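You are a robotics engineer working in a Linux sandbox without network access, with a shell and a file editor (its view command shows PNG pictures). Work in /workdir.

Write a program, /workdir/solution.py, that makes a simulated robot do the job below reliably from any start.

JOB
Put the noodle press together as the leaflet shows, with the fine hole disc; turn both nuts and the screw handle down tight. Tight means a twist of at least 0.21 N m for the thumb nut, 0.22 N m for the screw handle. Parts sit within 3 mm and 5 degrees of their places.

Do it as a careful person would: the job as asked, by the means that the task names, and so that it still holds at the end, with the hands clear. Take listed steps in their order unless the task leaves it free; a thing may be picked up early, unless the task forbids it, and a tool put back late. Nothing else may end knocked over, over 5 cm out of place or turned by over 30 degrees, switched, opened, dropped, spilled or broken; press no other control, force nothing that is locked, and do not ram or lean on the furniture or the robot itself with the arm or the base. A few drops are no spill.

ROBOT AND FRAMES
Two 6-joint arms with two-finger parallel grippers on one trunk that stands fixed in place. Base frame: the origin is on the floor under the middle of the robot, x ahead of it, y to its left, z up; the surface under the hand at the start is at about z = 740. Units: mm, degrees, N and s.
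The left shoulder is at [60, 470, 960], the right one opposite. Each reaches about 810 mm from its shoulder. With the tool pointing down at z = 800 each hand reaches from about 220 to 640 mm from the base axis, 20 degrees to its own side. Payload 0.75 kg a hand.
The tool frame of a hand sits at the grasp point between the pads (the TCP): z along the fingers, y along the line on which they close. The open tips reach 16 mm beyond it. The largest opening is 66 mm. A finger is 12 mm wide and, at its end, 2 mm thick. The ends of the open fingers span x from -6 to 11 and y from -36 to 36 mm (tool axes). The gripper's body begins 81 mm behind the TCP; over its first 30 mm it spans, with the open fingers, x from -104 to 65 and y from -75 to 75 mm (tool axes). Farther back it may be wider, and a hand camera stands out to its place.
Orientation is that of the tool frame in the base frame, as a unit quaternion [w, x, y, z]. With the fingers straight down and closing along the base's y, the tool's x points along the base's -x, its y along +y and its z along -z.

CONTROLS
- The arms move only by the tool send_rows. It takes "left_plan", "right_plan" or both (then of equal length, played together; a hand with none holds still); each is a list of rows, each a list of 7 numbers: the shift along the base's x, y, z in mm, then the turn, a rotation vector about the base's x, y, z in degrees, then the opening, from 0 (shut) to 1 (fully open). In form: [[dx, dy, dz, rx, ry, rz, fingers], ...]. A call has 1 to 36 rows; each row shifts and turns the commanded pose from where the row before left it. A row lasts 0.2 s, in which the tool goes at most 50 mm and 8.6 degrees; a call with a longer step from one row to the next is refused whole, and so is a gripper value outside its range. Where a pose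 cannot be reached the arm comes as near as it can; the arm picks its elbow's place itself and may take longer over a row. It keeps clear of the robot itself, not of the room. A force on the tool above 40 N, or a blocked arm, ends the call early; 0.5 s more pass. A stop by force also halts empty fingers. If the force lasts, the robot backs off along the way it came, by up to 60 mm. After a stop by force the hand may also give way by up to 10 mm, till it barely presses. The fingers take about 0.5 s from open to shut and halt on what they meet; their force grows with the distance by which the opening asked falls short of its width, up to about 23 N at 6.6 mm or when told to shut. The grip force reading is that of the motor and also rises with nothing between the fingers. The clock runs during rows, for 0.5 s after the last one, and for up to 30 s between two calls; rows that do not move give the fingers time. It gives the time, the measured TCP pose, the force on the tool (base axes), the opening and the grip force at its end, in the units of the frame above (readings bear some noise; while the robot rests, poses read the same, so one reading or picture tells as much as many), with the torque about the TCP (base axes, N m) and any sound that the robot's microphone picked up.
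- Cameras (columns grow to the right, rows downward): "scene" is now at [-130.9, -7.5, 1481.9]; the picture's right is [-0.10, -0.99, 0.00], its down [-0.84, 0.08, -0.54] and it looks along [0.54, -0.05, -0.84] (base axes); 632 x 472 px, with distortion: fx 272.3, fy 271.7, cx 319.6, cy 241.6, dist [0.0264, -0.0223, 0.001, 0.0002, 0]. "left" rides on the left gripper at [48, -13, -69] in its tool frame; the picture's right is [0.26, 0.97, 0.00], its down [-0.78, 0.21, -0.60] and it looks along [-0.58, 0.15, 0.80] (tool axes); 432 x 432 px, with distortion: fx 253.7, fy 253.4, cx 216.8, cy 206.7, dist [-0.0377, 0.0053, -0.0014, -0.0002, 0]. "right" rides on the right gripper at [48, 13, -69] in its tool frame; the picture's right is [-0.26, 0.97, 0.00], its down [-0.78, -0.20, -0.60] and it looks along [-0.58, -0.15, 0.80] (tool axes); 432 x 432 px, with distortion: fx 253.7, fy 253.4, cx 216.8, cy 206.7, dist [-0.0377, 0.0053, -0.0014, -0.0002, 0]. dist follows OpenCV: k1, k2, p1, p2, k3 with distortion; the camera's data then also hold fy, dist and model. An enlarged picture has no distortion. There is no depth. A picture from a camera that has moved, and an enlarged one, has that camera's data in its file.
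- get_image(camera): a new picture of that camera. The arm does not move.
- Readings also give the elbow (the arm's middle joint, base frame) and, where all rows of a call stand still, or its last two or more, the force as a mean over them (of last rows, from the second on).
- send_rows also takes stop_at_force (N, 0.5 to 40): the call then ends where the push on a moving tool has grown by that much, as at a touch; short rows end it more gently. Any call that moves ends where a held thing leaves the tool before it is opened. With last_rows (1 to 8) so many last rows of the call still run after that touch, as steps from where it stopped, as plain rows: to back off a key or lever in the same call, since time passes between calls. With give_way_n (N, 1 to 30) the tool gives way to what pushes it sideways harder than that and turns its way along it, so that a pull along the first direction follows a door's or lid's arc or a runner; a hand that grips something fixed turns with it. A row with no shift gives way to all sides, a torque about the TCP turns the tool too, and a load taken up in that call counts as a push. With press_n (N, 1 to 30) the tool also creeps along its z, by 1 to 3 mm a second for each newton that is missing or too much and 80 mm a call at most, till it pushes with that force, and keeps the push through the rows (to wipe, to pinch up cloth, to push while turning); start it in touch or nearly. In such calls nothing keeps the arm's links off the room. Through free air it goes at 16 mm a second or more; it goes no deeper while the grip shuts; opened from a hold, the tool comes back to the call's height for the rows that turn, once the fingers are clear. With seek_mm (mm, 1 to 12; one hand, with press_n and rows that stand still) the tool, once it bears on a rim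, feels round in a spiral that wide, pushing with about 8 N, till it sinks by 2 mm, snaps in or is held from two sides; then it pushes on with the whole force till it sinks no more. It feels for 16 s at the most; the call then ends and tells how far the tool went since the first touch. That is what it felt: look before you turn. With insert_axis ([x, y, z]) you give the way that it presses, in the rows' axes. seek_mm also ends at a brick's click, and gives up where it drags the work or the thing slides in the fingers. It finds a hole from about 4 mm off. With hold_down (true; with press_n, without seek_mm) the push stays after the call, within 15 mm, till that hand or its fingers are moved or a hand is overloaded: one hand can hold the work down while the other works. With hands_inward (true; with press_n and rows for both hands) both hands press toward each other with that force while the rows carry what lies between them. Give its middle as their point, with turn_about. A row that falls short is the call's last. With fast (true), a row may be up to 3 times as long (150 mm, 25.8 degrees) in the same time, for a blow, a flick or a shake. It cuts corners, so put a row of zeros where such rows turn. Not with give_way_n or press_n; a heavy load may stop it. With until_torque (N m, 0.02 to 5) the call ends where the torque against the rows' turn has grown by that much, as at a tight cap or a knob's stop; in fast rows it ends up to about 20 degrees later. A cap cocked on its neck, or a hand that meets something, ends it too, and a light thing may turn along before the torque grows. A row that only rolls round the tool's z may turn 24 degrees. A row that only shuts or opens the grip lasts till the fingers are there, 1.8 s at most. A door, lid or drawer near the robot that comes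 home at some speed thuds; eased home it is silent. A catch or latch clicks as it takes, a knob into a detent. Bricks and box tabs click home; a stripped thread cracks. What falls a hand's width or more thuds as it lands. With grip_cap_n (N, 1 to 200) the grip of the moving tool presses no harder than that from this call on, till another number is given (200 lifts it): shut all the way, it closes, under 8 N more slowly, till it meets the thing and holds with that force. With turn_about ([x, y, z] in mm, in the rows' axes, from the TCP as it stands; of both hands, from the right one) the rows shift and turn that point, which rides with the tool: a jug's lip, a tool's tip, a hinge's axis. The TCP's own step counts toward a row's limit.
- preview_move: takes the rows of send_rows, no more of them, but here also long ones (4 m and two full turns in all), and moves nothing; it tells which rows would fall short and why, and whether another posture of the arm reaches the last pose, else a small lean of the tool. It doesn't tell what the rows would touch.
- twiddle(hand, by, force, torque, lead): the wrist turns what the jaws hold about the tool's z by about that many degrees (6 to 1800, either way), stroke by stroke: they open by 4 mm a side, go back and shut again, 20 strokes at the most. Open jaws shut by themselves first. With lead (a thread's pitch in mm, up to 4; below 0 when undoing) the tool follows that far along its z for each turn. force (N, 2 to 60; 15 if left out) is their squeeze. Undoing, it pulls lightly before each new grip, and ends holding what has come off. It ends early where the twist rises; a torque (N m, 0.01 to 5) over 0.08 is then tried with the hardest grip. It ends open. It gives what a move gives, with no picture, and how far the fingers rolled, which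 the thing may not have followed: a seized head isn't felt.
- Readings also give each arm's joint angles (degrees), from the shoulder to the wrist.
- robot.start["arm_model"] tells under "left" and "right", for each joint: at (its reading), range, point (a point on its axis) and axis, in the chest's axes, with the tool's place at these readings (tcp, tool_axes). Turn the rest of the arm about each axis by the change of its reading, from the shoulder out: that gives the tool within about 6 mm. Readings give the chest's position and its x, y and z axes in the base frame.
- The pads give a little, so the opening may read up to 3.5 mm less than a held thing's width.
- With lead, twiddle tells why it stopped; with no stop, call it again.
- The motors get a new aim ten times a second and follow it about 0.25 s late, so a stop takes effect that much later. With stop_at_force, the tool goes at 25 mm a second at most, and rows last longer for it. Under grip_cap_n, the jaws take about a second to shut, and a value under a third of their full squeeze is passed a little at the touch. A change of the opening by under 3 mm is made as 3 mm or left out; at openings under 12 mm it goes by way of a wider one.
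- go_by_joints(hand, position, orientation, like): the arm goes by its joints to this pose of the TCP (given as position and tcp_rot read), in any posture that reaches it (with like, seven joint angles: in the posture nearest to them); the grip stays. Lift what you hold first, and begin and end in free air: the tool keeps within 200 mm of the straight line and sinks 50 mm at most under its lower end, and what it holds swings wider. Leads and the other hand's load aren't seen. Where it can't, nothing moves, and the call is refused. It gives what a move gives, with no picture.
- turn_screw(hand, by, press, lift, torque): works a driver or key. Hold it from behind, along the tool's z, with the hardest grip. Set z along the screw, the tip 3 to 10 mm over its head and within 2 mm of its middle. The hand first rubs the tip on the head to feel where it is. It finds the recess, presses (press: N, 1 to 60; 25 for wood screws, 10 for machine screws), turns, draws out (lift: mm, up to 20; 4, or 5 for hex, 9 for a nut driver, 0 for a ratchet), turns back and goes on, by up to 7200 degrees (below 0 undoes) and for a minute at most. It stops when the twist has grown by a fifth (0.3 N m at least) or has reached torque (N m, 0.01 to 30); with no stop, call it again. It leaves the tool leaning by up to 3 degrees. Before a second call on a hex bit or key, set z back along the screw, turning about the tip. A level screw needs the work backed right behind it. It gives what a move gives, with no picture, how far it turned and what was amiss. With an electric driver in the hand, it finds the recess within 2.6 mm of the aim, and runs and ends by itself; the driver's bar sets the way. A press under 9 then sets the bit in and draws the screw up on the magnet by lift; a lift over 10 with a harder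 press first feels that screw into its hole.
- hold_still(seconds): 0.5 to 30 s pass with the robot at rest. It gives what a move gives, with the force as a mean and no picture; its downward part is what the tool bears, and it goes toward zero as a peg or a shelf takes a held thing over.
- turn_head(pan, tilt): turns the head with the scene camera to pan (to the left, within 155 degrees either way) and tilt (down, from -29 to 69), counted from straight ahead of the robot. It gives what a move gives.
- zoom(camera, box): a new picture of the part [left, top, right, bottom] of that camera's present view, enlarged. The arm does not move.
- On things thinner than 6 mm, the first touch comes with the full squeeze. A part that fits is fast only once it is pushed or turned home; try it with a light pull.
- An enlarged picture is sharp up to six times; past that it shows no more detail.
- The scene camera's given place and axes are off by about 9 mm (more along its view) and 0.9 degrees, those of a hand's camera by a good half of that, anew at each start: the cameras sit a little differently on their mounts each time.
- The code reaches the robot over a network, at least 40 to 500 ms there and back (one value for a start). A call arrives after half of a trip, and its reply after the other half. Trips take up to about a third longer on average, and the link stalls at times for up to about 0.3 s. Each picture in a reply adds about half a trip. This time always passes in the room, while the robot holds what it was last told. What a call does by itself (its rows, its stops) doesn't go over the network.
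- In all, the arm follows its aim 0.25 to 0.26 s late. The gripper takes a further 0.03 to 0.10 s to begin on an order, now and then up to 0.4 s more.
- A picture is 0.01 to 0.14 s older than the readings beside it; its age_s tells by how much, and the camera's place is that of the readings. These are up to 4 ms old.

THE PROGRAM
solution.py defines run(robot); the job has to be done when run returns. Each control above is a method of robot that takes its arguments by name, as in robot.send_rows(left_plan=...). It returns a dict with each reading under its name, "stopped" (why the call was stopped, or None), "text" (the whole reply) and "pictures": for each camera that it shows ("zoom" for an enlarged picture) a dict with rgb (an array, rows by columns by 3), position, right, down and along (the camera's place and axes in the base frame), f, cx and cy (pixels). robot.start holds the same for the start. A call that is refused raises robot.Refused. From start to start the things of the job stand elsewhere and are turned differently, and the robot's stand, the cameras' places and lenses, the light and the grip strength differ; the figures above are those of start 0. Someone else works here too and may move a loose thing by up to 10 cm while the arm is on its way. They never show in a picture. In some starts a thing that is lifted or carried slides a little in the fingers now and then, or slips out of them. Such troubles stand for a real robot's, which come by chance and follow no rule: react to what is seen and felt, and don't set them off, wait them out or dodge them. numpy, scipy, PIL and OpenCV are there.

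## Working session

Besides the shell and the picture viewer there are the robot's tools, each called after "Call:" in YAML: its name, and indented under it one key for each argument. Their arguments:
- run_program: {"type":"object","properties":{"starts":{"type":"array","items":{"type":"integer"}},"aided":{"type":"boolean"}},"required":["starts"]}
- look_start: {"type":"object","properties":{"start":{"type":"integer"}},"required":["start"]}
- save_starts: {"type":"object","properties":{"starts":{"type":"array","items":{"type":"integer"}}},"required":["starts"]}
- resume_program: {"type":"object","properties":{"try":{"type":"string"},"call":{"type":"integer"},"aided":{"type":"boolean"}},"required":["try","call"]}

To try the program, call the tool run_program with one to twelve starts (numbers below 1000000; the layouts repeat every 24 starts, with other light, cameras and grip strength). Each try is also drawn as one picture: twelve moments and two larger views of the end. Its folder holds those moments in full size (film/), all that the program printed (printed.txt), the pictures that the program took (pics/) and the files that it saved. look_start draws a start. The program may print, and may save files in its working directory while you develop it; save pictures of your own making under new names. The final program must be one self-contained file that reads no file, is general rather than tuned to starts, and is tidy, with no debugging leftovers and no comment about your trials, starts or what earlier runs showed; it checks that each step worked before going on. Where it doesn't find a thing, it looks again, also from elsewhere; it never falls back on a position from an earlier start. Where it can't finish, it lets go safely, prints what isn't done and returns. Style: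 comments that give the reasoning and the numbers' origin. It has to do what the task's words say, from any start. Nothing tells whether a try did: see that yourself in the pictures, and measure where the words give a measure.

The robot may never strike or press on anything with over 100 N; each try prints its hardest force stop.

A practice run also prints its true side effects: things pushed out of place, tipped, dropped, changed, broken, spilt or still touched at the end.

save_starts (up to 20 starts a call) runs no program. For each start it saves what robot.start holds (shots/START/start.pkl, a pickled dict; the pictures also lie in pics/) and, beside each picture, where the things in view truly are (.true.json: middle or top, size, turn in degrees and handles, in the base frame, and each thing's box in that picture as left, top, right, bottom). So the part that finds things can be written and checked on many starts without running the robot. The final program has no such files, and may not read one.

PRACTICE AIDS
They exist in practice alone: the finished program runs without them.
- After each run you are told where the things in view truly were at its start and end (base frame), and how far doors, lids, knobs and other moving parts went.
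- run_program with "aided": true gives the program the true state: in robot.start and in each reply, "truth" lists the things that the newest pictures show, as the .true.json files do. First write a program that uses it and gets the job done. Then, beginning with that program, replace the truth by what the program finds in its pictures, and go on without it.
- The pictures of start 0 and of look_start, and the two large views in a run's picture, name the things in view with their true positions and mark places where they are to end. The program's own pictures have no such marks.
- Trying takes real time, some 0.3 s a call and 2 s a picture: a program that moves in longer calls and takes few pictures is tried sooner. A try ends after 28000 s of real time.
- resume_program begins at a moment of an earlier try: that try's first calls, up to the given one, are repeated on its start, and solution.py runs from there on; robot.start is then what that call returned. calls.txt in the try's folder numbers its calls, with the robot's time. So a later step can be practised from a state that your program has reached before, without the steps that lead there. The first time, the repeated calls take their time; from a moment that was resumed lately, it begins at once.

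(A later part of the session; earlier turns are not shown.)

```bash
cd /workdir; cat src/85_plan.py
```

```text
# ---------------------------------------------------------------- where to take a thing, and how to get it to its place

# hold is the tool's pose in the thing's frame. A plumb grip is one by which the wrist can screw the thing home;
# a backward one is left along the fingers, as there is no room above it.
Grip = collections.namedtuple("Grip", "hold width opening cost plumb backward", defaults=[False])
Move = collections.namedtuple("Move", "cost thing arm grip seat")
HOVER = 6.0  # the height over a rim from which a thing is lowered


def aimed(point, depth, tilt=0.0, lean=0.0, x=2.0):
    """The tool pose that has a point so deep between the fingers, tilted about the line on which they close
    and leaning across it. The pads' middle is 2 mm to the tool's +x."""
    turn = rot((lean, 0, 0)) @ rot((0, 180 - tilt, 0))
    return pose(point - turn @ (x, 0, TIP - depth), turn)


def grips(point, depth, width, opening, most, lean=0.0, base=pose(), cost=0.0, plumb=False):
    """Grips at every tilt up to most. Tilting keeps the pads flat on upright walls, and adds to the reach."""
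    return [Grip(base @ aimed(point, depth, tilt, lean), width, opening, cost + (tilt / 30) ** 2, plumb)
            for tilt in (*range(-50, 41, 10), 45, 50, 55) if abs(tilt) <= most]


def on_screw(x, z, yaw):
    """Frames at a point of the lying screw, in which a grip comes down on either flat side of the handle."""
    return [pose((x, 0, z), (side, 0, 0)) @ spun(yaw + turn) for side in (90, -90) for turn in (0, 180)]


def on_boss(yaw, tilt):
    """A grip on the bar's boss, which is only 8 mm high: the tips' lowest corner is at its foot."""
    hold = spun(yaw) @ aimed((0, 0, 0), 2, tilt, x=3.2 + np.clip(tilt / 6, -3.3, 3.3))
    return Grip(shifted(hold, (14.7 - lowest_tip(hold, 28)) * UP), 28, 42, 6 + (tilt / 30) ** 2, False)


GRIPS = {
    # The dish is too wide, so it is pinched by its wall. It hangs level when the fingers lean out with the
    # wall's inner side, by 21 degrees.
    DISH: grips((0, 46, 11.5), 6.5, 3.5, 12, 50, -21) + grips((0, -46, 11.5), 6.5, 3.5, 12, 50, 21),
    DISC: grips((0, 0, 2), 4, 51, WIDEST, 50),
    BARREL: grips((0, 0, 44), 9, 50, WIDEST, 55),
    PISTON: grips((0, 0, 65), 9, 17.8, 40, 55),
    # The bar's weight swings it between the pads unless it is held near its middle. Far away, it can only be had
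    # by its round boss, with the fingers pointing outward.
    BAR: [grip for x in (0, -10, 10, -20, 20) for grip in grips((x, 0, 8.5), 4.5, 30, 44, 50, cost=(x / 10) ** 2)]
         + [on_boss(yaw, tilt) for yaw in range(30, 151, 20) for tilt in range(-50, 51, 10)],
    NUT: [Grip(aimed((0, 0, 10), 4.5, x=0), 29.7, 46, 0, True), *grips((0, 0, 10), 4.5, 29.7, 46, 55)],
    # The screw can swing between fingers that hold its handle by the ends. By its shank, or by one half of
    # the handle, it is only carried.
    SCREW: [grip for base in on_screw(0, 90, 90) for grip in grips((0, 0, 0), 6.5, 62, WIDEST, 30, base=base, plumb=True)]
           + [grip for base in on_screw(0, 44, 90) for grip in grips((0, 0, 0), 7, 12, 30, 55, base=base)]
           + [grip for base in on_screw(-21, 90, 0) + on_screw(21, 90, 0)
              for grip in grips((0, 0, 0), 5.5, 18, 34, 55, base=base, cost=3)],
}
# A nut or the bar may land upside down. One hand then takes it from below and passes it to the other.
# On the bar, the two pairs of fingers need 2 cm between them.
FROM_BELOW = {NUT: grips((0, 0, -10), 4.5, 29.7, 46, 55, base=pose(turn=(180, 0, 0))),
              BAR: [grip for x in (0, -11, 11, -21, 21)
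                    for grip in grips((x, 0, -5.5), 4.5, 30, 44, 50, base=pose(turn=(180, 0, 0)), cost=abs(abs(x) - 11) / 3)]}
FROM_ABOVE = {NUT: [GRIPS[NUT][0]._replace(hold=spun(spin) @ GRIPS[NUT][0].hold) for spin in range(0, 360, 30)],
              BAR: [grip for spin in (0, 180) for x in (0, -11, 11, -21, 21)
                    for grip in grips((x, 0, 8.5), 4.5, 30, 44, 0, base=spun(spin), cost=(x / 10) ** 2)]}


def spins(kind):
    """The turns about its own axis that leave a thing looking the same."""
    return range(0, 360, kind.period or 10)


def way_out(tool, backward=False):
    """The steepest direction in which the fingers leave a thing without brushing it, or else straight back."""
    return -tool[:3, 2] if backward else unit(UP - tool[:3, 1] * tool[2, 1])


def released(grip):
    """The opening that lets go."""
    return min(grip.width + 12, grip.opening)


class Seat(collections.namedtuple("Seat", "parent local gate lift drop sideways plumb", defaults=(0, 35, 0, 0, False))):
    """Where a thing is to go: a pose on a parent (None for the table). Over that, in mm: gate is the rim that
    it has to pass, lift the height over the rim from which the hand first looks, and drop where it is let go.
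    sideways is how far it has to come in from the side."""

    @property
    def place(self):
        return self.local if self.parent is None else self.parent.place @ self.local

    def turned(self, kind, angle):
        middle = apply(self.local, (0, 0, kind.shape.middle[2]))
        return self._replace(local=turned_about(self.local, middle, angle * UP))

    def way(self, hold):
        """The tool's poses on the way in; the last but one hovers over the rim."""
        place = self.place
        tool = place @ hold
        way = [shifted(tool, (self.gate + HOVER) * UP), shifted(tool, self.drop * UP)]
        if self.sideways:
            side = self.parent.place[:3, 1]
            side = self.sideways * side * np.sign(side @ (tool - place)[:3, 3]) + 6 * UP
            way = [shifted(way[0], side), shifted(way[0], side / 3)] + way
        return [shifted(way[0], self.lift * UP)] + way


def in_line(held):
    """Whether a screw with this pose in the tool's frame points along the fingers."""
    return norm(swing(-held[:3, 2], UP)) < 5


def folding(arm, frame, held, obstacles):
    """The strain and the tool's poses of swinging the screw upright between the fingers, which hold it by the ends
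    of its handle. Its shank goes under the cross bar's edge, and the hand rises round that edge."""
    def at(angle, clear=0.0, back=0.0):
        along = rot(angle * np.cross(UP, out)) @ UP
        across = np.cross(np.cross(UP, out), along)
        # The shank, of radius 6, bears on the edge 18 mm from its tip.
        return pose(edge + (72 + back) * along + (6 + clear) * across - turn @ apply(held, HANDLE), turn)

    shank, options = -held[:3, 2], []
    start = np.degrees(np.arctan2(abs(shank[0]), shank[2]))
    for side in (1, -1):
        out, edge = side * frame.place[:3, 1], apply(frame.place, (0, side * 15, BAR_SEAT))
        turn = rot((0, 0, bearing(out * np.sign(shank[0])))) @ rot((0, 180, 0))
        way = [at(start, 10, 40), at(start, 10), *map(at, np.linspace(start, 0, int(start / 6) + 2)), at(0, 10), at(0, 10, 60)]
        options.append((arm.strain([way[0], *way[1::3]], obstacles), way))
    return min(options, key=rating)


class Planner:
    """Chooses hand, grip and turn for taking one thing somewhere. others are the kinds and poses of the rest."""

    def __init__(self, rig, thing, others=None, choice=None):
        self.rig, self.thing, self.kind = rig, thing, thing.kind
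        self.others = rig.layout(but=[thing]) if others is None else others
        self.obstacles = Obstacles(self.others)
        self.grips = sorted(choice or GRIPS[self.kind], key=lambda grip: grip.cost)
        self._takes = {}

    def take(self, arm, grip, place):
        """The least strain with which this grip takes the thing from a place, and the grip so turned."""
        key = arm, id(grip), place.tobytes()
        if key not in self._takes:
            base = self.rig.ground(apply(place, [self.kind.shape.middle]))[0]
            # The tips stay off the ground, at the cost of a shallower grip. Only for a disc they go right down.
            floor, shallow = (TABLE + base, 8) if self.kind is DISC else (TABLE + base + 1.5, 3)
            options = [(np.inf, None)]
            for backward in (False, True):
                for spin in spins(self.kind):
                    tool = place @ spun(spin) @ grip.hold
                    sunk = max(0, floor - lowest_tip(tool, grip.opening))
                    if tool[2, 2] < -0.45 and sunk < shallow:
                        tool = shifted(tool, sunk * UP)
                        way = [shifted(tool, by * way_out(tool, backward)) for by in (60, 25, 4 if base else 0)]
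                        cost = arm.strain(way, self.obstacles, grip.opening, 1 if base else 3, self.kind)
                        # Fingers that close on a slope roll a lying thing away.
                        options.append((cost + sunk / 2 + 5 * abs(tool[2, 1]),
                                        grip._replace(hold=inv(place) @ tool, backward=backward)))
                self._takes[key] = min(options, key=rating)
                if self._takes[key][1]:
                    break
        return self._takes[key]

    def options(self, arms, place=None):
        """Cost, hand and grip for each way to take the thing: from a place, or as it is now."""
        holder = self.thing.parent
        if place is None and holder in self.rig.arms:
            return [(0.0, holder, holder.hold)] * (holder in arms)
        place = self.thing.place if place is None else place
        takes = ((arm, *self.take(arm, grip, place)) for grip in self.grips for arm in arms)
        return ((cost + grip.cost, arm, grip) for arm, cost, grip in takes if grip)

    def takers(self):
        return [arm for arm in self.rig.arms if any(self.options([arm]))]

    def strain(self, arm, grip, seat):
        """The strain of taking the thing, so held, down to the seat just as that is turned."""
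        way = seat.way(grip.hold)
        way[-1] = shifted(way[-1], (3 if seat.parent else 7) * UP)  # at the very end the fingers may touch
        back = [shifted(way[-1], by * way_out(way[-1], True)) for by in (20, 45) if seat.sideways]
        # Beside the ring there is just room for the shut fingers; as they open, one may brush it.
        cost = arm.strain(way + back, self.obstacles, grip.width if seat.sideways else released(grip), 1, self.kind)
        if np.isfinite(cost):
            # Up to the seat itself, the thing needs room of its own.
            load = [moved_balls(tool @ inv(grip.hold), self.kind.balls) for tool in way[:-2 if seat.parent else None]]
            if self.obstacles.room(np.vstack(load), table=False) > (4 if seat.parent else 18):
                # With the camera beyond the bar's end, the bar does not hide the post that a nut is to go on.
                return cost + bool(seat.parent) * max(0, -(seat.local @ grip.hold)[:2, 0] @ seat.local[:2, 3] / STUD)
        return np.inf

    def put(self, arm, grip, seat):
        """The least strain with which the thing, so held, goes to the seat, and the seat so turned."""
        if seat.plumb and not grip.plumb:
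            return np.inf, None
        if seat.plumb and self.kind is SCREW and not in_line(inv(grip.hold)):
            cost = folding(arm, seat.parent, inv(grip.hold), self.obstacles)[0]
            return cost, seat if np.isfinite(cost) else None
        angles = spins(self.kind) if seat.parent and self.kind is not SCREW else range(0, 360, 20)
        seats = [seat.turned(self.kind, angle) for angle in angles]
        return min([(np.inf, None), *((self.strain(arm, grip, seat), seat) for seat in seats)], key=rating)

    def putters(self, seat, arms):
        return [arm for arm in arms if any(self.put(arm, grip, seat)[1] for grip in self.grips)]

    def direct(self, seat, arms, place=None):
        """The best move straight to the seat; None if there is none."""
        best = None
        for cost, arm, grip in self.options(arms, place):
            if best and grip.cost > best.cost:
                break
            if not best or cost < best.cost:
                more, turned = self.put(arm, grip, seat)
                if turned and (not best or cost + more < best.cost):
                    best = Move(cost + more, self.thing, arm, grip, turned)
        return best

    def aside(self, toward, onward):
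        """The best move to a free spot on the table, near one of these arms. onward tells what it would cost
        to go on from a pose there, or None if that pose will not do."""
        def beyond(point, arms):
            return min(max(norm((point - arm.link.shoulder)[:2]) - 470, 0) for arm in arms)

        def promise(spot):
            room = self.obstacles.room(np.array([[*spot, radius]]), table=False, enough=60)
            return np.inf if room < 15 else (1.5 * beyond(spot, toward) + beyond(spot, takers) - 2 * room
                                             + 0.1 * norm(spot - self.thing.middle))

        takers = self.takers()
        if not takers:
            return None
        lying = self.kind.lying(0, 0)
        lying = shifted(lying, -apply(lying, self.kind.shape.middle) * (1, 1, 0))
        radius = np.ptp(apply(lying, self.kind.balls[:, :3])[:, :2], axis=0).min() / 2
        spots = grid(np.arange(self.rig.near + 30 + radius, 600, 35), np.arange(-560, 561, 35), [TABLE + 10])
        moves = []
        for spot in sorted(spots, key=promise)[:90]:
            seat = Seat(None, shifted(lying, spot * (1, 1, 0)))
            # A first guess at the turn spares most of the search for a move.
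            move = any(onward(seat.turned(self.kind, angle).place) is not None
                       for angle in range(0, max(self.kind.period, 1), 60)) and self.direct(seat, takers)
            if move and apply(move.seat.place, self.kind.balls[:, :3])[:, 0].min() > self.rig.near + 20:
                more = onward(move.seat.place)
                moves += [] if more is None else [move._replace(cost=move.cost + more)]
            if len(moves) == 3:
                break
        return min(moves, key=lambda move: move.cost, default=None)

    def route(self, seat, arms):
        """The move to the seat; or else one to a spot from which another hand or grip gets the thing there;
        or else one that at least brings it within reach of that other hand."""
        def onward(place):
            move = self.direct(seat, putters, place)
            return move and move.cost

        move = self.direct(seat, arms)
        putters = [] if move else self.putters(seat, arms)
        if putters:
            move = self.aside(putters, onward)
            if not move and not any(self.options(putters)):
                move = self.aside(putters, lambda place: min(map(rating, self.options(putters, place)), default=None))
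        return move


def make_room(rig, thing, seat, arms, movable):
    """A move that takes away one of the movable parts, if that part keeps the thing from its seat."""
    def distance(other):
        return min(norm((other.middle - point)[:2]) for point in (thing.middle, seat.place[:3, 3]))

    for other in sorted((other for other in movable if distance(other) < 220), key=distance):
        rest = rig.layout(but=[thing, other])
        if Planner(rig, thing, rest).route(seat, arms):
            def onward(place):
                middle = apply(place, other.shape.middle)
                return 0 if min(norm((middle - point)[:2]) for point in (thing.middle, seat.place[:3, 3])) > 220 else None

            move = Planner(rig, other).aside(rig.arms, onward)
            if move:
                return move
    return None


def meeting(rig, thing, arm, hold):
    """The strain, this arm's pose and the other's grip for passing on a thing that it holds from below."""
    other, best = rig.other(arm), (np.inf, None, None)
    room, side = Obstacles(rig.layout(but=[thing])), np.sign(arm.link.shoulder[1])
    for z, yaw, pitch, roll in itertools.product((900, 1000, 1100), (50, 70, 90), (0, 20, 40), range(0, 360, 30)):
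        there = pose((400, 0, z), rot((0, 0, side * yaw)) @ rot((0, 90 + pitch, 0)) @ rot((0, 0, roll)))
        way = [shifted(there, -by * there[:3, 2]) for by in (60, 25, 0)]
        cost = z / 200 + other.strain(way, room, least=25, load=thing.kind)  # the lower, the shorter a fall
        for grip in FROM_ABOVE[thing.kind] if cost < best[0] else ():
            place = there @ inv(grip.hold)
            tool = place @ hold
            total = cost + grip.cost + arm.strain([tool, shifted(tool, -50 * tool[:3, 2])], room, least=25, load=thing.kind)
            if total < best[0] and room.room(moved_balls(place, thing.kind.balls)) > 25:
                giver = Obstacles([], np.vstack(arm.balls(arm.solve(tool), grip.width)))
                total += max(other.strain(way, giver, opening, 2) for opening in (grip.opening, grip.width))
                best = min(best, (total, tool, grip._replace(backward=True)), key=rating)
    return best


# ---------------------------------------------------------------- bringing the frame within reach

# path holds the frame's poses; in_way the loose parts that lie on it.
Haul = collections.namedtuple("Haul", "cost arm post path in_way")
PINCH, BITE = 100.0, 17.0  # a post is pinched just over the bridge, lest the frame tip, and deep between the fingers


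def workable(arm, frame, margin=0.0):
    """Whether this arm's wrist gets upright over both studs and over the screw, even margin mm farther out."""
    for point in ((0, 0, BOSS_TOP + 115), (-STUD, 0, STUD_TOP + 42), (STUD, 0, STUD_TOP + 42)):
        point = apply(frame, point)
        out = unit((point - arm.link.shoulder) * (1, 1, 0))
        q = arm.solve(pose(point + margin * out, rot((0, 0, bearing(out))) @ rot((0, 180, 0))))
        if q is None or spare(q) < 3:
            return False
    return True


def towed(frame, post, step):
    """The frame's pose after one post is pulled by a small step. It trails like a cart, held back by the friction
    under its base, which on average acts 62 mm from the middle."""
    across = np.cross(UP, frame[:3, 0]) * post
    turn = np.degrees(across @ step / (62 ** 2 + post ** 2))
    return shifted(turned_about(frame, apply(frame, (post, 0, 0)), turn * UP), step)


def hauls(rig, arm, frame, movable):
    """All pulls on a post, straight or curved, that make the frame workable for this arm and keep it off what
    must stay; each as short as can be, and also drawn out by 4, 8 and 12 cm."""
    base = np.c_[grid(np.linspace(-85, 85, 9), np.linspace(-55, 55, 6), [8]), np.full(54, 10)]
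    fixed = Obstacles(rig.layout(but=[thing for thing in rig.things if thing.root is frame or thing in movable]))
    loose = {thing: Obstacles([(thing.kind, thing.place)]) for thing in movable}
    at_start = fixed.room(moved_balls(frame.place, base), table=False)
    for post, aside, bend in itertools.product((-STUD, STUD), range(-80, 81, 10), (0, -2, 2, -4, 4)):
        way = bearing(arm.link.shoulder - apply(frame.place, (post, 0, 0))) + aside
        # A frame that is pushed by its rear post would jack-knife.
        pushed = max(0, 0.3 - np.sign(post) * np.cos(np.radians(way - yaw_of(frame.place))))
        path, overhang, beyond = [frame.place], 0, 0
        while len(path) < 42 and beyond <= 12:
            path = path + [towed(path[-1], post, 10 * rot((0, 0, way + bend * len(path)))[:, 0])]
            balls = moved_balls(path[-1], base)
            # A corner may stand out over the table's edge; with its middle near that, the frame would tip.
            overhang = max(overhang, rig.near - balls[:, 0].min())
            if fixed.room(balls, table=False) < min(at_start - 1 + len(path), 14) or path[-1][0, 3] < rig.near + 40:
                break
            if workable(arm, path[-1], 12):
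                if beyond % 4 == 0:
                    lane = np.vstack([moved_balls(place, base) for place in path[::-3]])
                    in_way = [thing for thing in movable if loose[thing].room(lane, table=False) < 15]
                    cost = len(path) / 8 + len(in_way) + 4 * pushed + overhang / 15 + abs(bend) / 6
                    yield Haul(cost, arm, post, path, in_way)
                beyond += 1


def layout_after(rig, frame, place, but=()):
    """The kinds and poses of the things, with the frame and what it bears moved to a place."""
    move = place @ inv(frame.place)
    return [(thing.kind, move @ thing.place if thing.root is frame else thing.place)
            for thing in rig.things if thing not in but]


def stretches(path):
    """A haul's path in even parts of up to 11 cm. In a longer one the pull turns too far from the hold."""
    marks = np.linspace(0, len(path) - 1, (len(path) - 2) // 11 + 2).round().astype(int)
    return [path[first:last + 1] for first, last in zip(marks, marks[1:])]


def pinch(rig, haul, frame, stretch):
    """The strain and the tool's first pose for the best hold on the post over a stretch of the haul."""
    best, poses = (np.inf, None), [stretch[k] for k in (0, len(stretch) // 2, -1)]
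    posts = [apply(place, (haul.post, 0, PINCH)) for place in poses]
    pull = unit(posts[-1] - posts[0])
    scenes = [Obstacles(layout_after(rig, frame, place, haul.in_way)) for place in poses]
    for yaw, tilt in itertools.product(range(0, 360, 15), (-55, -45, 35, 45, 55)):
        tool = upright(*posts[0], yaw) @ aimed((0, 0, 0), BITE, tilt)
        # The post creeps between the pads unless it is pulled along the line on which they close. The worst is a
        # pull that draws it toward their tips.
        cost = 3 * (1 - (tool[:3, 1] @ pull) ** 2) + 6 * max(0, -tool[:3, 2] @ pull)
        for post, scene in zip(posts, scenes):
            if cost < best[0]:
                there = shifted(tool, post - posts[0])
                cost += haul.arm.strain([shifted(there, by * way_off(tool)) for by in (45, 22, 0)], scene, 36) / 3
        best = min(best, (cost, tool), key=rating)
    return best


def way_off(tool):
    """The direction in which tilted fingers leave an upright post."""
    return unit(unit(-tool[:3, 2] * (1, 1, 0)) + 0.4 * UP)


def choice_of_hauls(rig, arm, frame, movable):
    """The hauls that this arm can pinch, the easiest first, and of those that end alike only one."""
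    ends = []
    for haul in sorted(hauls(rig, arm, frame, movable), key=rating)[:250]:
        if all(norm(gap(haul.path[-1], end) * (1, 1, 0, 0, 0, 2.5)) > 35 for end in ends):
            haul = haul._replace(cost=haul.cost + sum(pinch(rig, haul, frame, part)[0] for part in stretches(haul.path)))
            if np.isfinite(haul.cost):
                ends.append(haul.path[-1])
                # What the frame would shut in has to go first as well.
                shut_in = [thing for thing in movable if thing not in haul.in_way and not Planner(
                    rig, thing, layout_after(rig, frame, haul.path[-1], [thing, *haul.in_way])).takers()]
                yield haul._replace(in_way=haul.in_way + shut_in)


def out_of_way(rig, frame, haul, thing):
    """A move that takes a part off the frame's path, to where the hauling arm gets at it afterwards."""
    def onward(place):
        if lane.room(moved_balls(place, thing.kind.balls), table=False) > 25:
            for grip in later.grips:
                cost = later.take(haul.arm, grip, place)[0] + grip.cost
                if np.isfinite(cost):
                    return cost
        return None

    lane = Obstacles([(FRAME, place) for place in haul.path[::-2]])
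    later = Planner(rig, thing, layout_after(rig, frame, haul.path[-1], [thing]))
    return Planner(rig, thing).aside([haul.arm], onward)
```

```bash
cd /workdir; cat src/87_handle.py src/88_thread.py
```

```text
# ---------------------------------------------------------------- taking and putting

def check_way_up(rig, arm, thing):
    """From afar, a nut or the bar looks much the same either way up; from near, one of the two fits better."""
    def merit(fit):
        return fit.merit * min(1, 0.5 + colour_share(view, colours(view), thing.kind, fit.place)[0])

    view = rig.picture(arm.camera, thing)
    doubt = rig.belief.expect(thing, arm.camera)[1] + np.diag(np.square([2, 2, 2, 3, 3, 2]))
    starts = [thing.place] + [thing.place @ turned_about(pose(), z * UP, (180, 0, 0))
                              for z in (thing.shape.middle[2], thing.kind.bulk[0, 2])]
    same, *overs = (locate(view, thing.shape, start, doubt, rig.blockers(view, thing)) for start in starts)
    over = max(overs, key=merit)
    if merit(over) > max(merit(same), 0.5):
        thing.put(None, over.place, [2, 2, 1, 2, 2, 2])
        raise Trouble(f"the {thing.name} lies the other way up")


def approach(rig, arm, thing, grip):
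    """Brings the open fingers round a thing, looking again as they come nearer."""
    def over(height):
        tool = thing.place @ grip.hold
        return shifted(tool, height * way_out(tool, grip.backward))

    rig.travel(arm, arm.reach(over(60)))
    if thing.moved and thing.parent is None and thing.kind in FROM_BELOW:
        check_way_up(rig, arm, thing)
    rig.confirm(arm.camera, thing)
    arm.glide(over(30), 12)
    rig.confirm(arm.camera, thing)
    for _ in range(3):
        arm.settle(over(16), -10 * way_out(arm.place, grip.backward))
        rig.confirm(arm.camera, thing)
        if norm(gap(arm.place, over(16))[:2]) < 1:
            break
    arm.glide(over(0), 5)


def holds(arm, width):
    """The pads give, so the opening reads up to 3.5 mm less than the width that they hold."""
    return max(width - 4.5, 0.4) < arm.reading("opening") < width + 2


def look_at_load(rig, arm):
    """Finds how the thing lies in the fingers. It may have slid along the pads, or swung between them."""
    thing = arm.load
    if not holds(arm, arm.held.width):
        rig.forget(thing)
        raise Trouble(f"the {thing.name} is no longer in the fingers")
    for doubt in (1, 4):
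        thing.loosen([doubt, 0.2, doubt, doubt, 2 * doubt, doubt / 2], arm.place)
        if rig.look(arm.camera, thing):
            return
    view, pads = arm.camera.shoot(), apply(arm.place, (2, 0, 9))
    doubt, blockers = np.diag(np.square([4, 4, 4, 5, 5, 5])), rig.blockers(view, thing)
    starts = [turned_about(thing.place, pads, angle * arm.place[:3, 1]) for angle in range(-90, 91, 10)]
    starts += [shifted(thing.place, -slid * UP) for slid in (8, 16, 24)]
    fits = [locate(view, thing.shape, start, doubt, blockers) for start in starts]
    # A pose in which little of the thing shows fits too easily.
    best = max(fits, key=lambda fit: fit.merit * (fit.count > 0.4 * max(other.count for other in fits)))
    if best.merit < 0.5:
        raise Trouble(f"the {thing.name} is not as it should be in the fingers")
    thing.put(arm, best.place, [3, 1, 3, 2, 4, 2], arm.place)
    rig.observe(view, thing, start=best.place)


def as_planned(arm, hold):
    """Whether the held thing lies within 4 mm and 8 degrees of this hold."""
    return norm(gap(arm.load.place @ hold, arm.place) * (1, 1, 1, 0.5, 0.5, 0.5)) < 4


def grasp(rig, arm, thing, grip):
    arm.grip(grip.opening)
    approach(rig, arm, thing, grip)
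    if thing.kind is DISC and hole_count(arm.camera.shoot(thing.outline), thing) < FEW_HOLES:
        raise WrongDisc("that is not the fine hole disc")
    if lowest_tip(arm.place, grip.opening) < TABLE + 1:
        arm.push(shifted(arm.place, -2.5 * UP))
    arm.grip(0)
    if not holds(arm, grip.width):
        raise Trouble(f"the fingers missed the {thing.name}")
    # Closing draws the thing to the middle between the fingers.
    thing.put(arm, thing.place, [1, 1.5, 1, 2, 2, 1], arm.place)
    arm.load, arm.held, thing.raised, thing.refuted = thing, grip, 0.0, []
    arm.relax()


def pick(rig, arm, thing, grip):
    if arm.load is thing:
        return
    rig.park(rig.other(arm))
    grasp(rig, arm, thing, grip)
    # Under a load the stretched arm sags by up to 2 cm; each move makes up for what the last one lacked.
    lifted = shifted(arm.place, (HOVER if grip.backward else 25) * UP)
    for _ in range(3):
        arm.glide(lifted, 6)
        if gap(arm.place, lifted)[2] < (4 if grip.backward else 8):
            break
    look_at_load(rig, arm)


def turn_over(rig, thing):
    """Takes a thing that lies upside down, and passes it to the other hand, which so has it the right way up."""
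    takes = sorted(Planner(rig, thing, choice=FROM_BELOW[thing.kind]).options(rig.arms), key=rating)
    arm, grip = next(((arm, grip) for _, arm, grip in takes if meeting(rig, thing, arm, grip.hold)[2]), (None, None))
    if grip:
        pick(rig, arm, thing, grip)
        _, tool, grip = meeting(rig, thing, arm, arm.hold.hold)
    if not grip:
        raise Trouble(f"the {thing.name} cannot be turned over")
    rig.travel(arm, arm.reach(tool))
    look_at_load(rig, arm)
    arm.rest()
    grasp(rig, rig.other(arm), thing, grip)
    arm.load = None
    arm.grip(released(arm.held))
    arm.glide(shifted(arm.place, 50 * way_out(arm.place, True)), 6)
    look_at_load(rig, rig.other(arm))
    rig.park(arm)


def let_go(arm, parent, place, sigma):
    """Opens the fingers; the thing is then taken to lie at that place."""
    arm.relax()
    arm.load.put(parent, place, sigma)
    arm.load = None
    arm.grip(released(arm.held))


def misfit(thing, seat):
    """How far a thing is from its seat: sideways, in height, and in tilt."""
    off = inv(seat.place) @ thing.place
    return norm(off[:2, 3]), off[2, 3], tilt_of(off)


def seated(thing, seat):
    aside, height, tilt = misfit(thing, seat)
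    # The tilt of a flat thing is seen only to some degrees, but one that is cocked also stands high.
    return thing.parent is seat.parent and aside < 3 and -5 < height < 3 and tilt < 7


def inspect(rig, arm, thing, doubt, views=1):
    """Finds how a thing sits on the frame, in so many pictures from farther off and from different sides."""
    frame, seen = thing.root, 0
    for arm, rolls in itertools.product((arm, rig.other(arm)), ((-30, 0, 30), (-150, -120, 120, 150), (-90, -60, 60, 90))):
        if seen == views:
            break
        rig.park(rig.other(arm))
        q = rig.vantage(arm, thing.outline, 230, rolls, but=thing)
        if q is not None:
            rig.travel(arm, q)
            arm.grip(WIDEST)
            rig.confirm(arm.camera, frame)
            thing.loosen(np.multiply(doubt, not seen))
            seen += thing in rig.look(arm.camera, frame, thing, points=thing.outline)
    if not seen:
        rig.forget(thing)
        raise Trouble(f"the {thing.name} is not where it was put")


def lay_down(rig, arm, seat):
    """Puts the held thing on the table."""
    thing = arm.load
    rig.travel(arm, arm.reach(seat.way(inv(thing.local))[0]))
    look_at_load(rig, arm)
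    _, hover, down = seat.way(inv(thing.local))
    arm.glide(hover, 8)
    for depth in (4, 9):
        if arm.push(shifted(down, -depth * UP))[2] < -2.5:
            break
    if misfit(thing, seat)[1] > 8:
        raise Trouble(f"something lies where the {thing.name} was to go")
    let_go(arm, None, shifted(seat.place, gap(seat.place, thing.place)[:3] * (1, 1, 0)), flat(3, 3))
    arm.glide(shifted(arm.place, 30 * way_out(arm.place)), 8)
    rig.confirm(arm.camera, thing)


def set_down(rig, arm):
    """Lowers what the hand holds, however that hangs, on the freest spot within reach, till it touches."""
    thing, obstacles = arm.load, rig.obstacles(arm)
    # It may fall over, so the spots are well inside the table's edge and the scene camera's view.
    spots = grid(np.arange(rig.near + 110, 580, 35), np.arange(-420, 421, 35), [TABLE + 10])
    for spot in sorted(spots, key=lambda spot: -obstacles.room(np.array([[*spot, 0]]), table=False, enough=130)):
        for roll in (0, 90, -90):
            tool = upright(*spot, bearing(spot - arm.link.shoulder) + roll) @ aimed((0, 0, 0), 0)
            height = min(apply(tool @ thing.local, thing.kind.balls[:, :3])[:, 2].min(), lowest_tip(tool, WIDEST))
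            way = [shifted(tool, (TABLE + by - height) * UP) for by in (70, *range(20, -21, -5))]
            if arm.strain([way[0], way[4]], obstacles, load=thing.kind) < 3:
                rig.travel(arm, arm.reach(way[0]))
                for tool in way[1:]:
                    if arm.push(tool, 5)[2] < -5:
                        break
                let_go(arm, None, thing.place, flat(10, 10))
                arm.glide(way[0], 8)
                rig.forget(thing)
                return
    raise Trouble(f"there is no room to put the {thing.name} down")


def bring(rig, arm, seat):
    """Carries the held thing to just over the rim of its seat."""
    def way():
        return seat.way(inv(arm.load.local))

    hold = inv(arm.load.local)
    rig.travel(arm, arm.reach(way()[0]))
    look_at_load(rig, arm)
    if not as_planned(arm, hold) and np.isinf(Planner(rig, arm.load).strain(arm, arm.hold, seat)):
        raise Trouble(f"the {arm.load.name} has slid in the fingers")
    for k in range(1, len(way()) - 1):
        rig.confirm(arm.camera, seat.parent.root)
        arm.glide(way()[k], 10)
    rig.confirm(arm.camera, seat.parent.root)


def line_up(rig, arm, seat, within):
    """Brings the held thing to rest over the rim, true to a picture that shows it together with its seat."""
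    def hover():
        return seat.way(inv(thing.local))[-2]

    thing = arm.load
    # What counts is the part of it that meets the rim: for the bar, that is its two ends.
    rim = [(-STUD, 0, 0), (STUD, 0, 0)] if thing.kind is BAR else [(0, 0, 0)]
    for _ in range(5):
        arm.settle(hover(), within=min(within, 0.7))
        thing.loosen([0.3, 0.1, 0.3, 0.2, 0.5, 0.2], arm.place)
        points = np.r_[thing.outline, thing.outline - (HOVER + 12) * UP, [seat.place[:3, 3]]]
        seen = rig.look(arm.camera, seat.parent, thing, points=points)
        if thing not in seen:
            look_at_load(rig, arm)
        if seat.parent not in seen:  # a nut hides all of the frame that is near it
            rig.confirm(arm.camera, seat.parent.root)
        off = apply(thing.place, rim) - apply(hover() @ thing.local, rim)
        if np.linalg.norm(off[:, :2], axis=1).max() < within:
            break


def lower(rig, arm, seat, within):
    """Lowers the held thing into its seat. Where it is caught on the rim, it is lifted and lined up again,
    from the third time on a little to each side in turn."""
    def height():
        return (arm.place - seat.way(inv(arm.load.local))[-1])[2, 3]

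    beyond = 4 if seat.plumb else 0 if seat.drop else 2
    for aside in (0, 0, *ring_of(1.5 * within, 0, 5)[[0, 2, 4, 1, 3]]):
        line_up(rig, arm, seat._replace(local=shifted(seat.local, aside)), within)
        start, depth = arm.place, height()
        # The joints are soft, about 0.6 N a millimetre, so a few millimetres beyond a touch press but lightly.
        for down in [down for down in (HOVER + 7, HOVER + 12) if down < depth] + [depth + beyond]:
            short = arm.push(shifted(start, -down * UP))
            if short[2] < -9:
                break
        if height() < 4.5:
            return
        arm.push(start)
    raise Trouble(f"the {arm.load.name} does not go in")


def insert(rig, arm, seat, within):
    """Lowers the held thing, which is over the rim of its seat, lets go and sees how it sits."""
    thing = arm.load
    lower(rig, arm, seat, within)
    if seat.plumb:
        # A nut or the screw stays on the start of its thread, with the fingers round it.
        let_go(arm, seat.parent, thing.place, [1.5, 1.5, 2, 3, 3, 0.5])
    elif seat.sideways:
        let_go(arm, seat.parent, seat.place, flat(2, 0.5))
        arm.glide(shifted(arm.place, 45 * way_out(arm.place, True)), 5)
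    else:
        let_go(arm, seat.parent, seat.place, [1.5, 1.5, 2, 3, 3, 0.5])
        arm.glide(shifted(arm.place, 25 * way_out(arm.place)), 6)
        rig.confirm(arm.camera, thing.root)
        if not (rig.look(arm.camera, thing) and seated(thing, seat)):
            inspect(rig, arm, thing, [2, 2, 3, 4, 4, 1])


def centre(rig, arm, dish, seat, within, allowed):
    """Nothing guides the dish to the middle of the base, and it may shift as the fingers open. So it is measured
    from two sides, and taken again till it lies within allowed, which grows with each try."""
    for allowed in (*np.linspace(allowed, 2.4, 4), np.inf):
        inspect(rig, arm, dish, flat(2.5), views=2)
        options = list(Planner(rig, dish).options(rig.arms)) if allowed < misfit(dish, seat)[0] < 20 else []
        if not options:
            return
        _, arm, grip = min(options, key=rating)
        pick(rig, arm, dish, grip)
        insert(rig, arm, seat.turned(DISH, yaw_of(dish.place) - yaw_of(seat.place)), within)


def pull(rig, frame, haul, stretch):
    """Pinches the post and pulls the frame along one stretch, leg by leg, or till the post creeps in the fingers."""
    def post(place):
        return apply(place, (haul.post, 0, PINCH))

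    def before(distance):
        return shifted(hold, post(frame.place) - post(stretch[0]) + distance * way_off(hold))

    def check(good, mishap):
        # The fingers are wedges: the deeper the post of 14 mm lies between them, the less their opening reads.
        if not (good and 6 < arm.reading("opening") < 16):
            raise Trouble(mishap)

    arm, hold = haul.arm, pinch(rig, haul, frame, stretch)[1]
    if hold is None:
        raise Trouble("the fingers do not get at the frame's post")
    arm.grip(36)
    rig.travel(arm, arm.reach(before(55)))
    rig.confirm(arm.camera, frame)
    arm.settle(before(28), -10 * way_off(hold), within=1.5)
    rig.confirm(arm.camera, frame)
    arm.glide(before(0), 5)
    try:
        arm.grip(0)
        check(True, "the fingers missed the post")
        start, lag = shifted(arm.place, -post(frame.place)), np.zeros(3)
        for place in [*stretch[2:-1:2], *stretch[-1:] * 4]:
            was = arm.place
            # The frame takes up to 25 N, under which the soft arm trails its command by up to 10 cm.
            # Each leg allows for the last one's lag.
            lag = arm.push(shifted(start, post(place) + lag), 5) * (1, 1, 0)
            frame.local = towed(frame.place, haul.post, gap(was, arm.place)[:3] * (1, 1, 0))
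            frame.loosen([3, 3, 1, 1, 1, 3])
            rig.confirm(arm.camera, frame)
            check(tilt_of(frame.place) < 6 and norm(lag) < 125, "the frame does not follow")
            crept = (apply(arm.place, (2, 0, TIP - BITE)) - post(frame.place)) @ way_off(hold)
            if not -14 < crept < 7 or norm(post(frame.place) - post(stretch[-1])) < 6:
                break
    finally:
        arm.relax()
        arm.grip(36)
        arm.glide(shifted(arm.place, 45 * way_off(hold)), 8)
        frame.put(None, FRAME.lying(*frame.place[:2, 3], yaw_of(frame.place)), flat(4, 3))
    rig.confirm(arm.camera, frame)


def drag(rig, frame, haul):
    """Takes the frame along a haul's path, with a new hold on its post for each stretch."""
    post = (haul.post, 0, PINCH)
    track = np.array([apply(place, post) for place in haul.path])
    rig.park(rig.other(haul.arm))
    for _ in range(10):
        path = [frame.place]
        for point in track[cdist(track, [apply(frame.place, post)]).argmin() + 1:]:
            path.append(towed(path[-1], haul.post, (point - apply(path[-1], post)) * (1, 1, 0)))
        if len(path) < 2 + workable(haul.arm, frame.place, 8):
            return
        pull(rig, frame, haul, stretches(path)[0])
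    raise Trouble("the frame does not follow")
# ---------------------------------------------------------------- screwing home

# grip is how the fingers take it from above, lift how far they rise to go back round it, and tight the twist asked for.
Thread = collections.namedtuple("Thread", "pitch grip lift tight")
THREADS = {NUT: Thread(1.25, GRIPS[NUT][0]._replace(opening=42), 0, 0.21),
           SCREW: Thread(1.75, Grip(aimed(HANDLE, 6, x=0), 18, 38, 0, True), 24, 0.22)}
ROLL = 158.0  # how far the wrist is turned either way


def fold(rig, arm, frame):
    """Swings the held screw in line with the fingers."""
    screw = arm.load
    for _ in range(3):
        if in_line(screw.local):
            return
        strain, way = folding(arm, frame, screw.local, rig.obstacles(arm))
        if np.isinf(strain):
            break
        rig.travel(arm, arm.reach(way[0]))
        look_at_load(rig, arm)
        rig.confirm(arm.camera, frame)
        way = folding(arm, frame, screw.local, rig.obstacles(arm))[1]
        arm.glide(way[1], 8)
        try:
            arm.follow([arm.reach(tool, arm.goal) for tool in way[2:-2]], learn=0)
        finally:
            arm.glide(way[-2], 5)
        handle = apply(screw.place, HANDLE)
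        screw.put(arm, turned_about(screw.place, handle, swing(screw.place[:3, 2], UP)), [1.5, 0.5, 1, 1, 4, 1],
                  pose(handle, arm.place[:3, :3]))
        arm.glide(way[-1], 10)
        look_at_load(rig, arm)
    if not in_line(screw.local):
        raise Trouble("the screw does not swing upright in the fingers")


def over_thread(arm, thing):
    """The tool's pose for a stroke: upright over the thing, with the wrist wound back as far as it can be."""
    tool = thing.place @ THREADS[thing.kind].grip.hold
    tool = turned_about(tool, apply(tool, (0, 0, 10)), swing(tool[:3, 2], -UP))
    q = arm.link.inverse(tool)
    if q is None:
        raise Trouble(f"the {arm.hand} hand does not reach the {thing.name}")
    # The handle can be taken again after each half turn, a nut at any turn.
    room = q[5] - arm.errors[5] + ROLL
    return tool @ spun(-room + (room % 180 if thing.kind is SCREW else 0))


def look_at_thread(rig, arm, thing, seat):
    """Tells whether the thing is seen. If not at once, the frame may have shifted, or the thing sit cocked."""
    for doubt in ([0.4, 0.4, 1, 0.5, 0.5, 5], [1.5, 1.5, 2, 6, 6, 10]):
        thing.loosen(doubt)
        if thing in rig.look(arm.camera, seat.parent, thing, points=np.r_[thing.outline, [seat.place[:3, 3]]]):
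            return True
        rig.confirm(arm.camera, seat.parent)
    return False


def take_again(rig, arm, thing, seat):
    """Winds the open hand back and shuts it on the thing."""
    thread = THREADS[thing.kind]
    if norm(gap(arm.place, over_thread(arm, thing))[:2]) > 12:
        rig.travel(arm, arm.reach(shifted(over_thread(arm, thing), 45 * UP)))
        rig.confirm(arm.camera, seat.parent)
    else:
        if thread.lift:
            arm.glide(shifted(arm.place, thread.lift * UP), 10)
        arm.roll(arm.reach(over_thread(arm, thing))[5], fast=True)
    arm.grip(thread.grip.opening)
    seen = look_at_thread(rig, arm, thing, seat)
    # The joints sag and creep, so the hand is set right for each stroke.
    tool = over_thread(arm, thing)
    if gap(tool, arm.place)[2] > 12:
        if norm(gap(arm.place, tool)[:2]) > 2:
            arm.settle(shifted(tool, 22 * UP), within=1.0)
        arm.glide(tool, 6)
    if norm(gap(arm.place, tool) * (1, 1, 0.4, 0.5, 0.5, 0.1)) > (3 if thread.lift else 1.5):
        arm.settle(tool, within=1.0)
    arm.rest()
    arm.grip(0)
    if not holds(arm, thread.grip.width):
        if not seen:
            rig.forget(thing)
        raise Trouble(f"the fingers missed the {thing.name} on its thread")


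def tighten(arm, idle):
    """Turns on by small steps, and gives the greatest twist beyond the idle one. At about 0.35 N m the pads slip
    and begin to creep off sideways, so it ends at 0.31, or as soon as the twist falls."""
    most = 0.0
    for _ in range(16):
        arm.follow([arm.goal + (0, 0, 0, 0, 0, turn) for turn in (1.5, 3)], learn=0)
        most = max(most, arm.twist - idle)
        if most > 0.31 or arm.twist - idle < most - 0.1:
            break
    arm.relax()
    return most


def screw_home(rig, arm, thing, seat):
    """Turns a thing that stands on its thread down, stroke by stroke, till it is tight."""
    thread, idle, twists, heights = THREADS[thing.kind], [0.06], [], []
    rig.park(rig.other(arm))
    # A nut takes about 7 strokes, the screw 12. The twist is read to some 0.03 N m, hence the margin.
    for _ in range(24):
        take_again(rig, arm, thing, seat)
        # A stop takes a quarter of a second, so the last turns are made slowly.
        start = arm.q[5]
        heights.append(misfit(thing, seat)[1])
        near = heights[-1] < thread.pitch * (ROLL - start) / 360 + 1.8
        if arm.roll(ROLL, learn=0, fast=not near, until_torque=0.1 if near else 0.2):
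            twists.append(tighten(arm, np.median(idle)))
        else:
            idle.append(arm.twist)
        turn = arm.q[5] - start
        # The stroke sets it straight on its thread, even if it sat cocked.
        height = max(heights[-1] - thread.pitch * turn / 360, 0)
        thing.put(seat.parent, seat.place @ upright(0, 0, height, yaw_of(thing.local) - turn), [0.4, 0.4, 0.7, 1, 1, 2])
        arm.grip(thread.grip.opening)
        stuck = len(heights) > 8 and heights[-9] - heights[-1] < 1
        if max(twists, default=0) > thread.tight + 0.07 or len(twists) == 4 or stuck:
            break
    arm.glide(shifted(arm.place, 30 * UP), 8)
    look_at_thread(rig, arm, thing, seat)
    if not seated(thing, seat):
        raise Trouble(f"the {thing.name} does not go down its thread")
    if max(twists, default=0) < thread.tight:
        raise Trouble(f"the {thing.name} is not tight")
```

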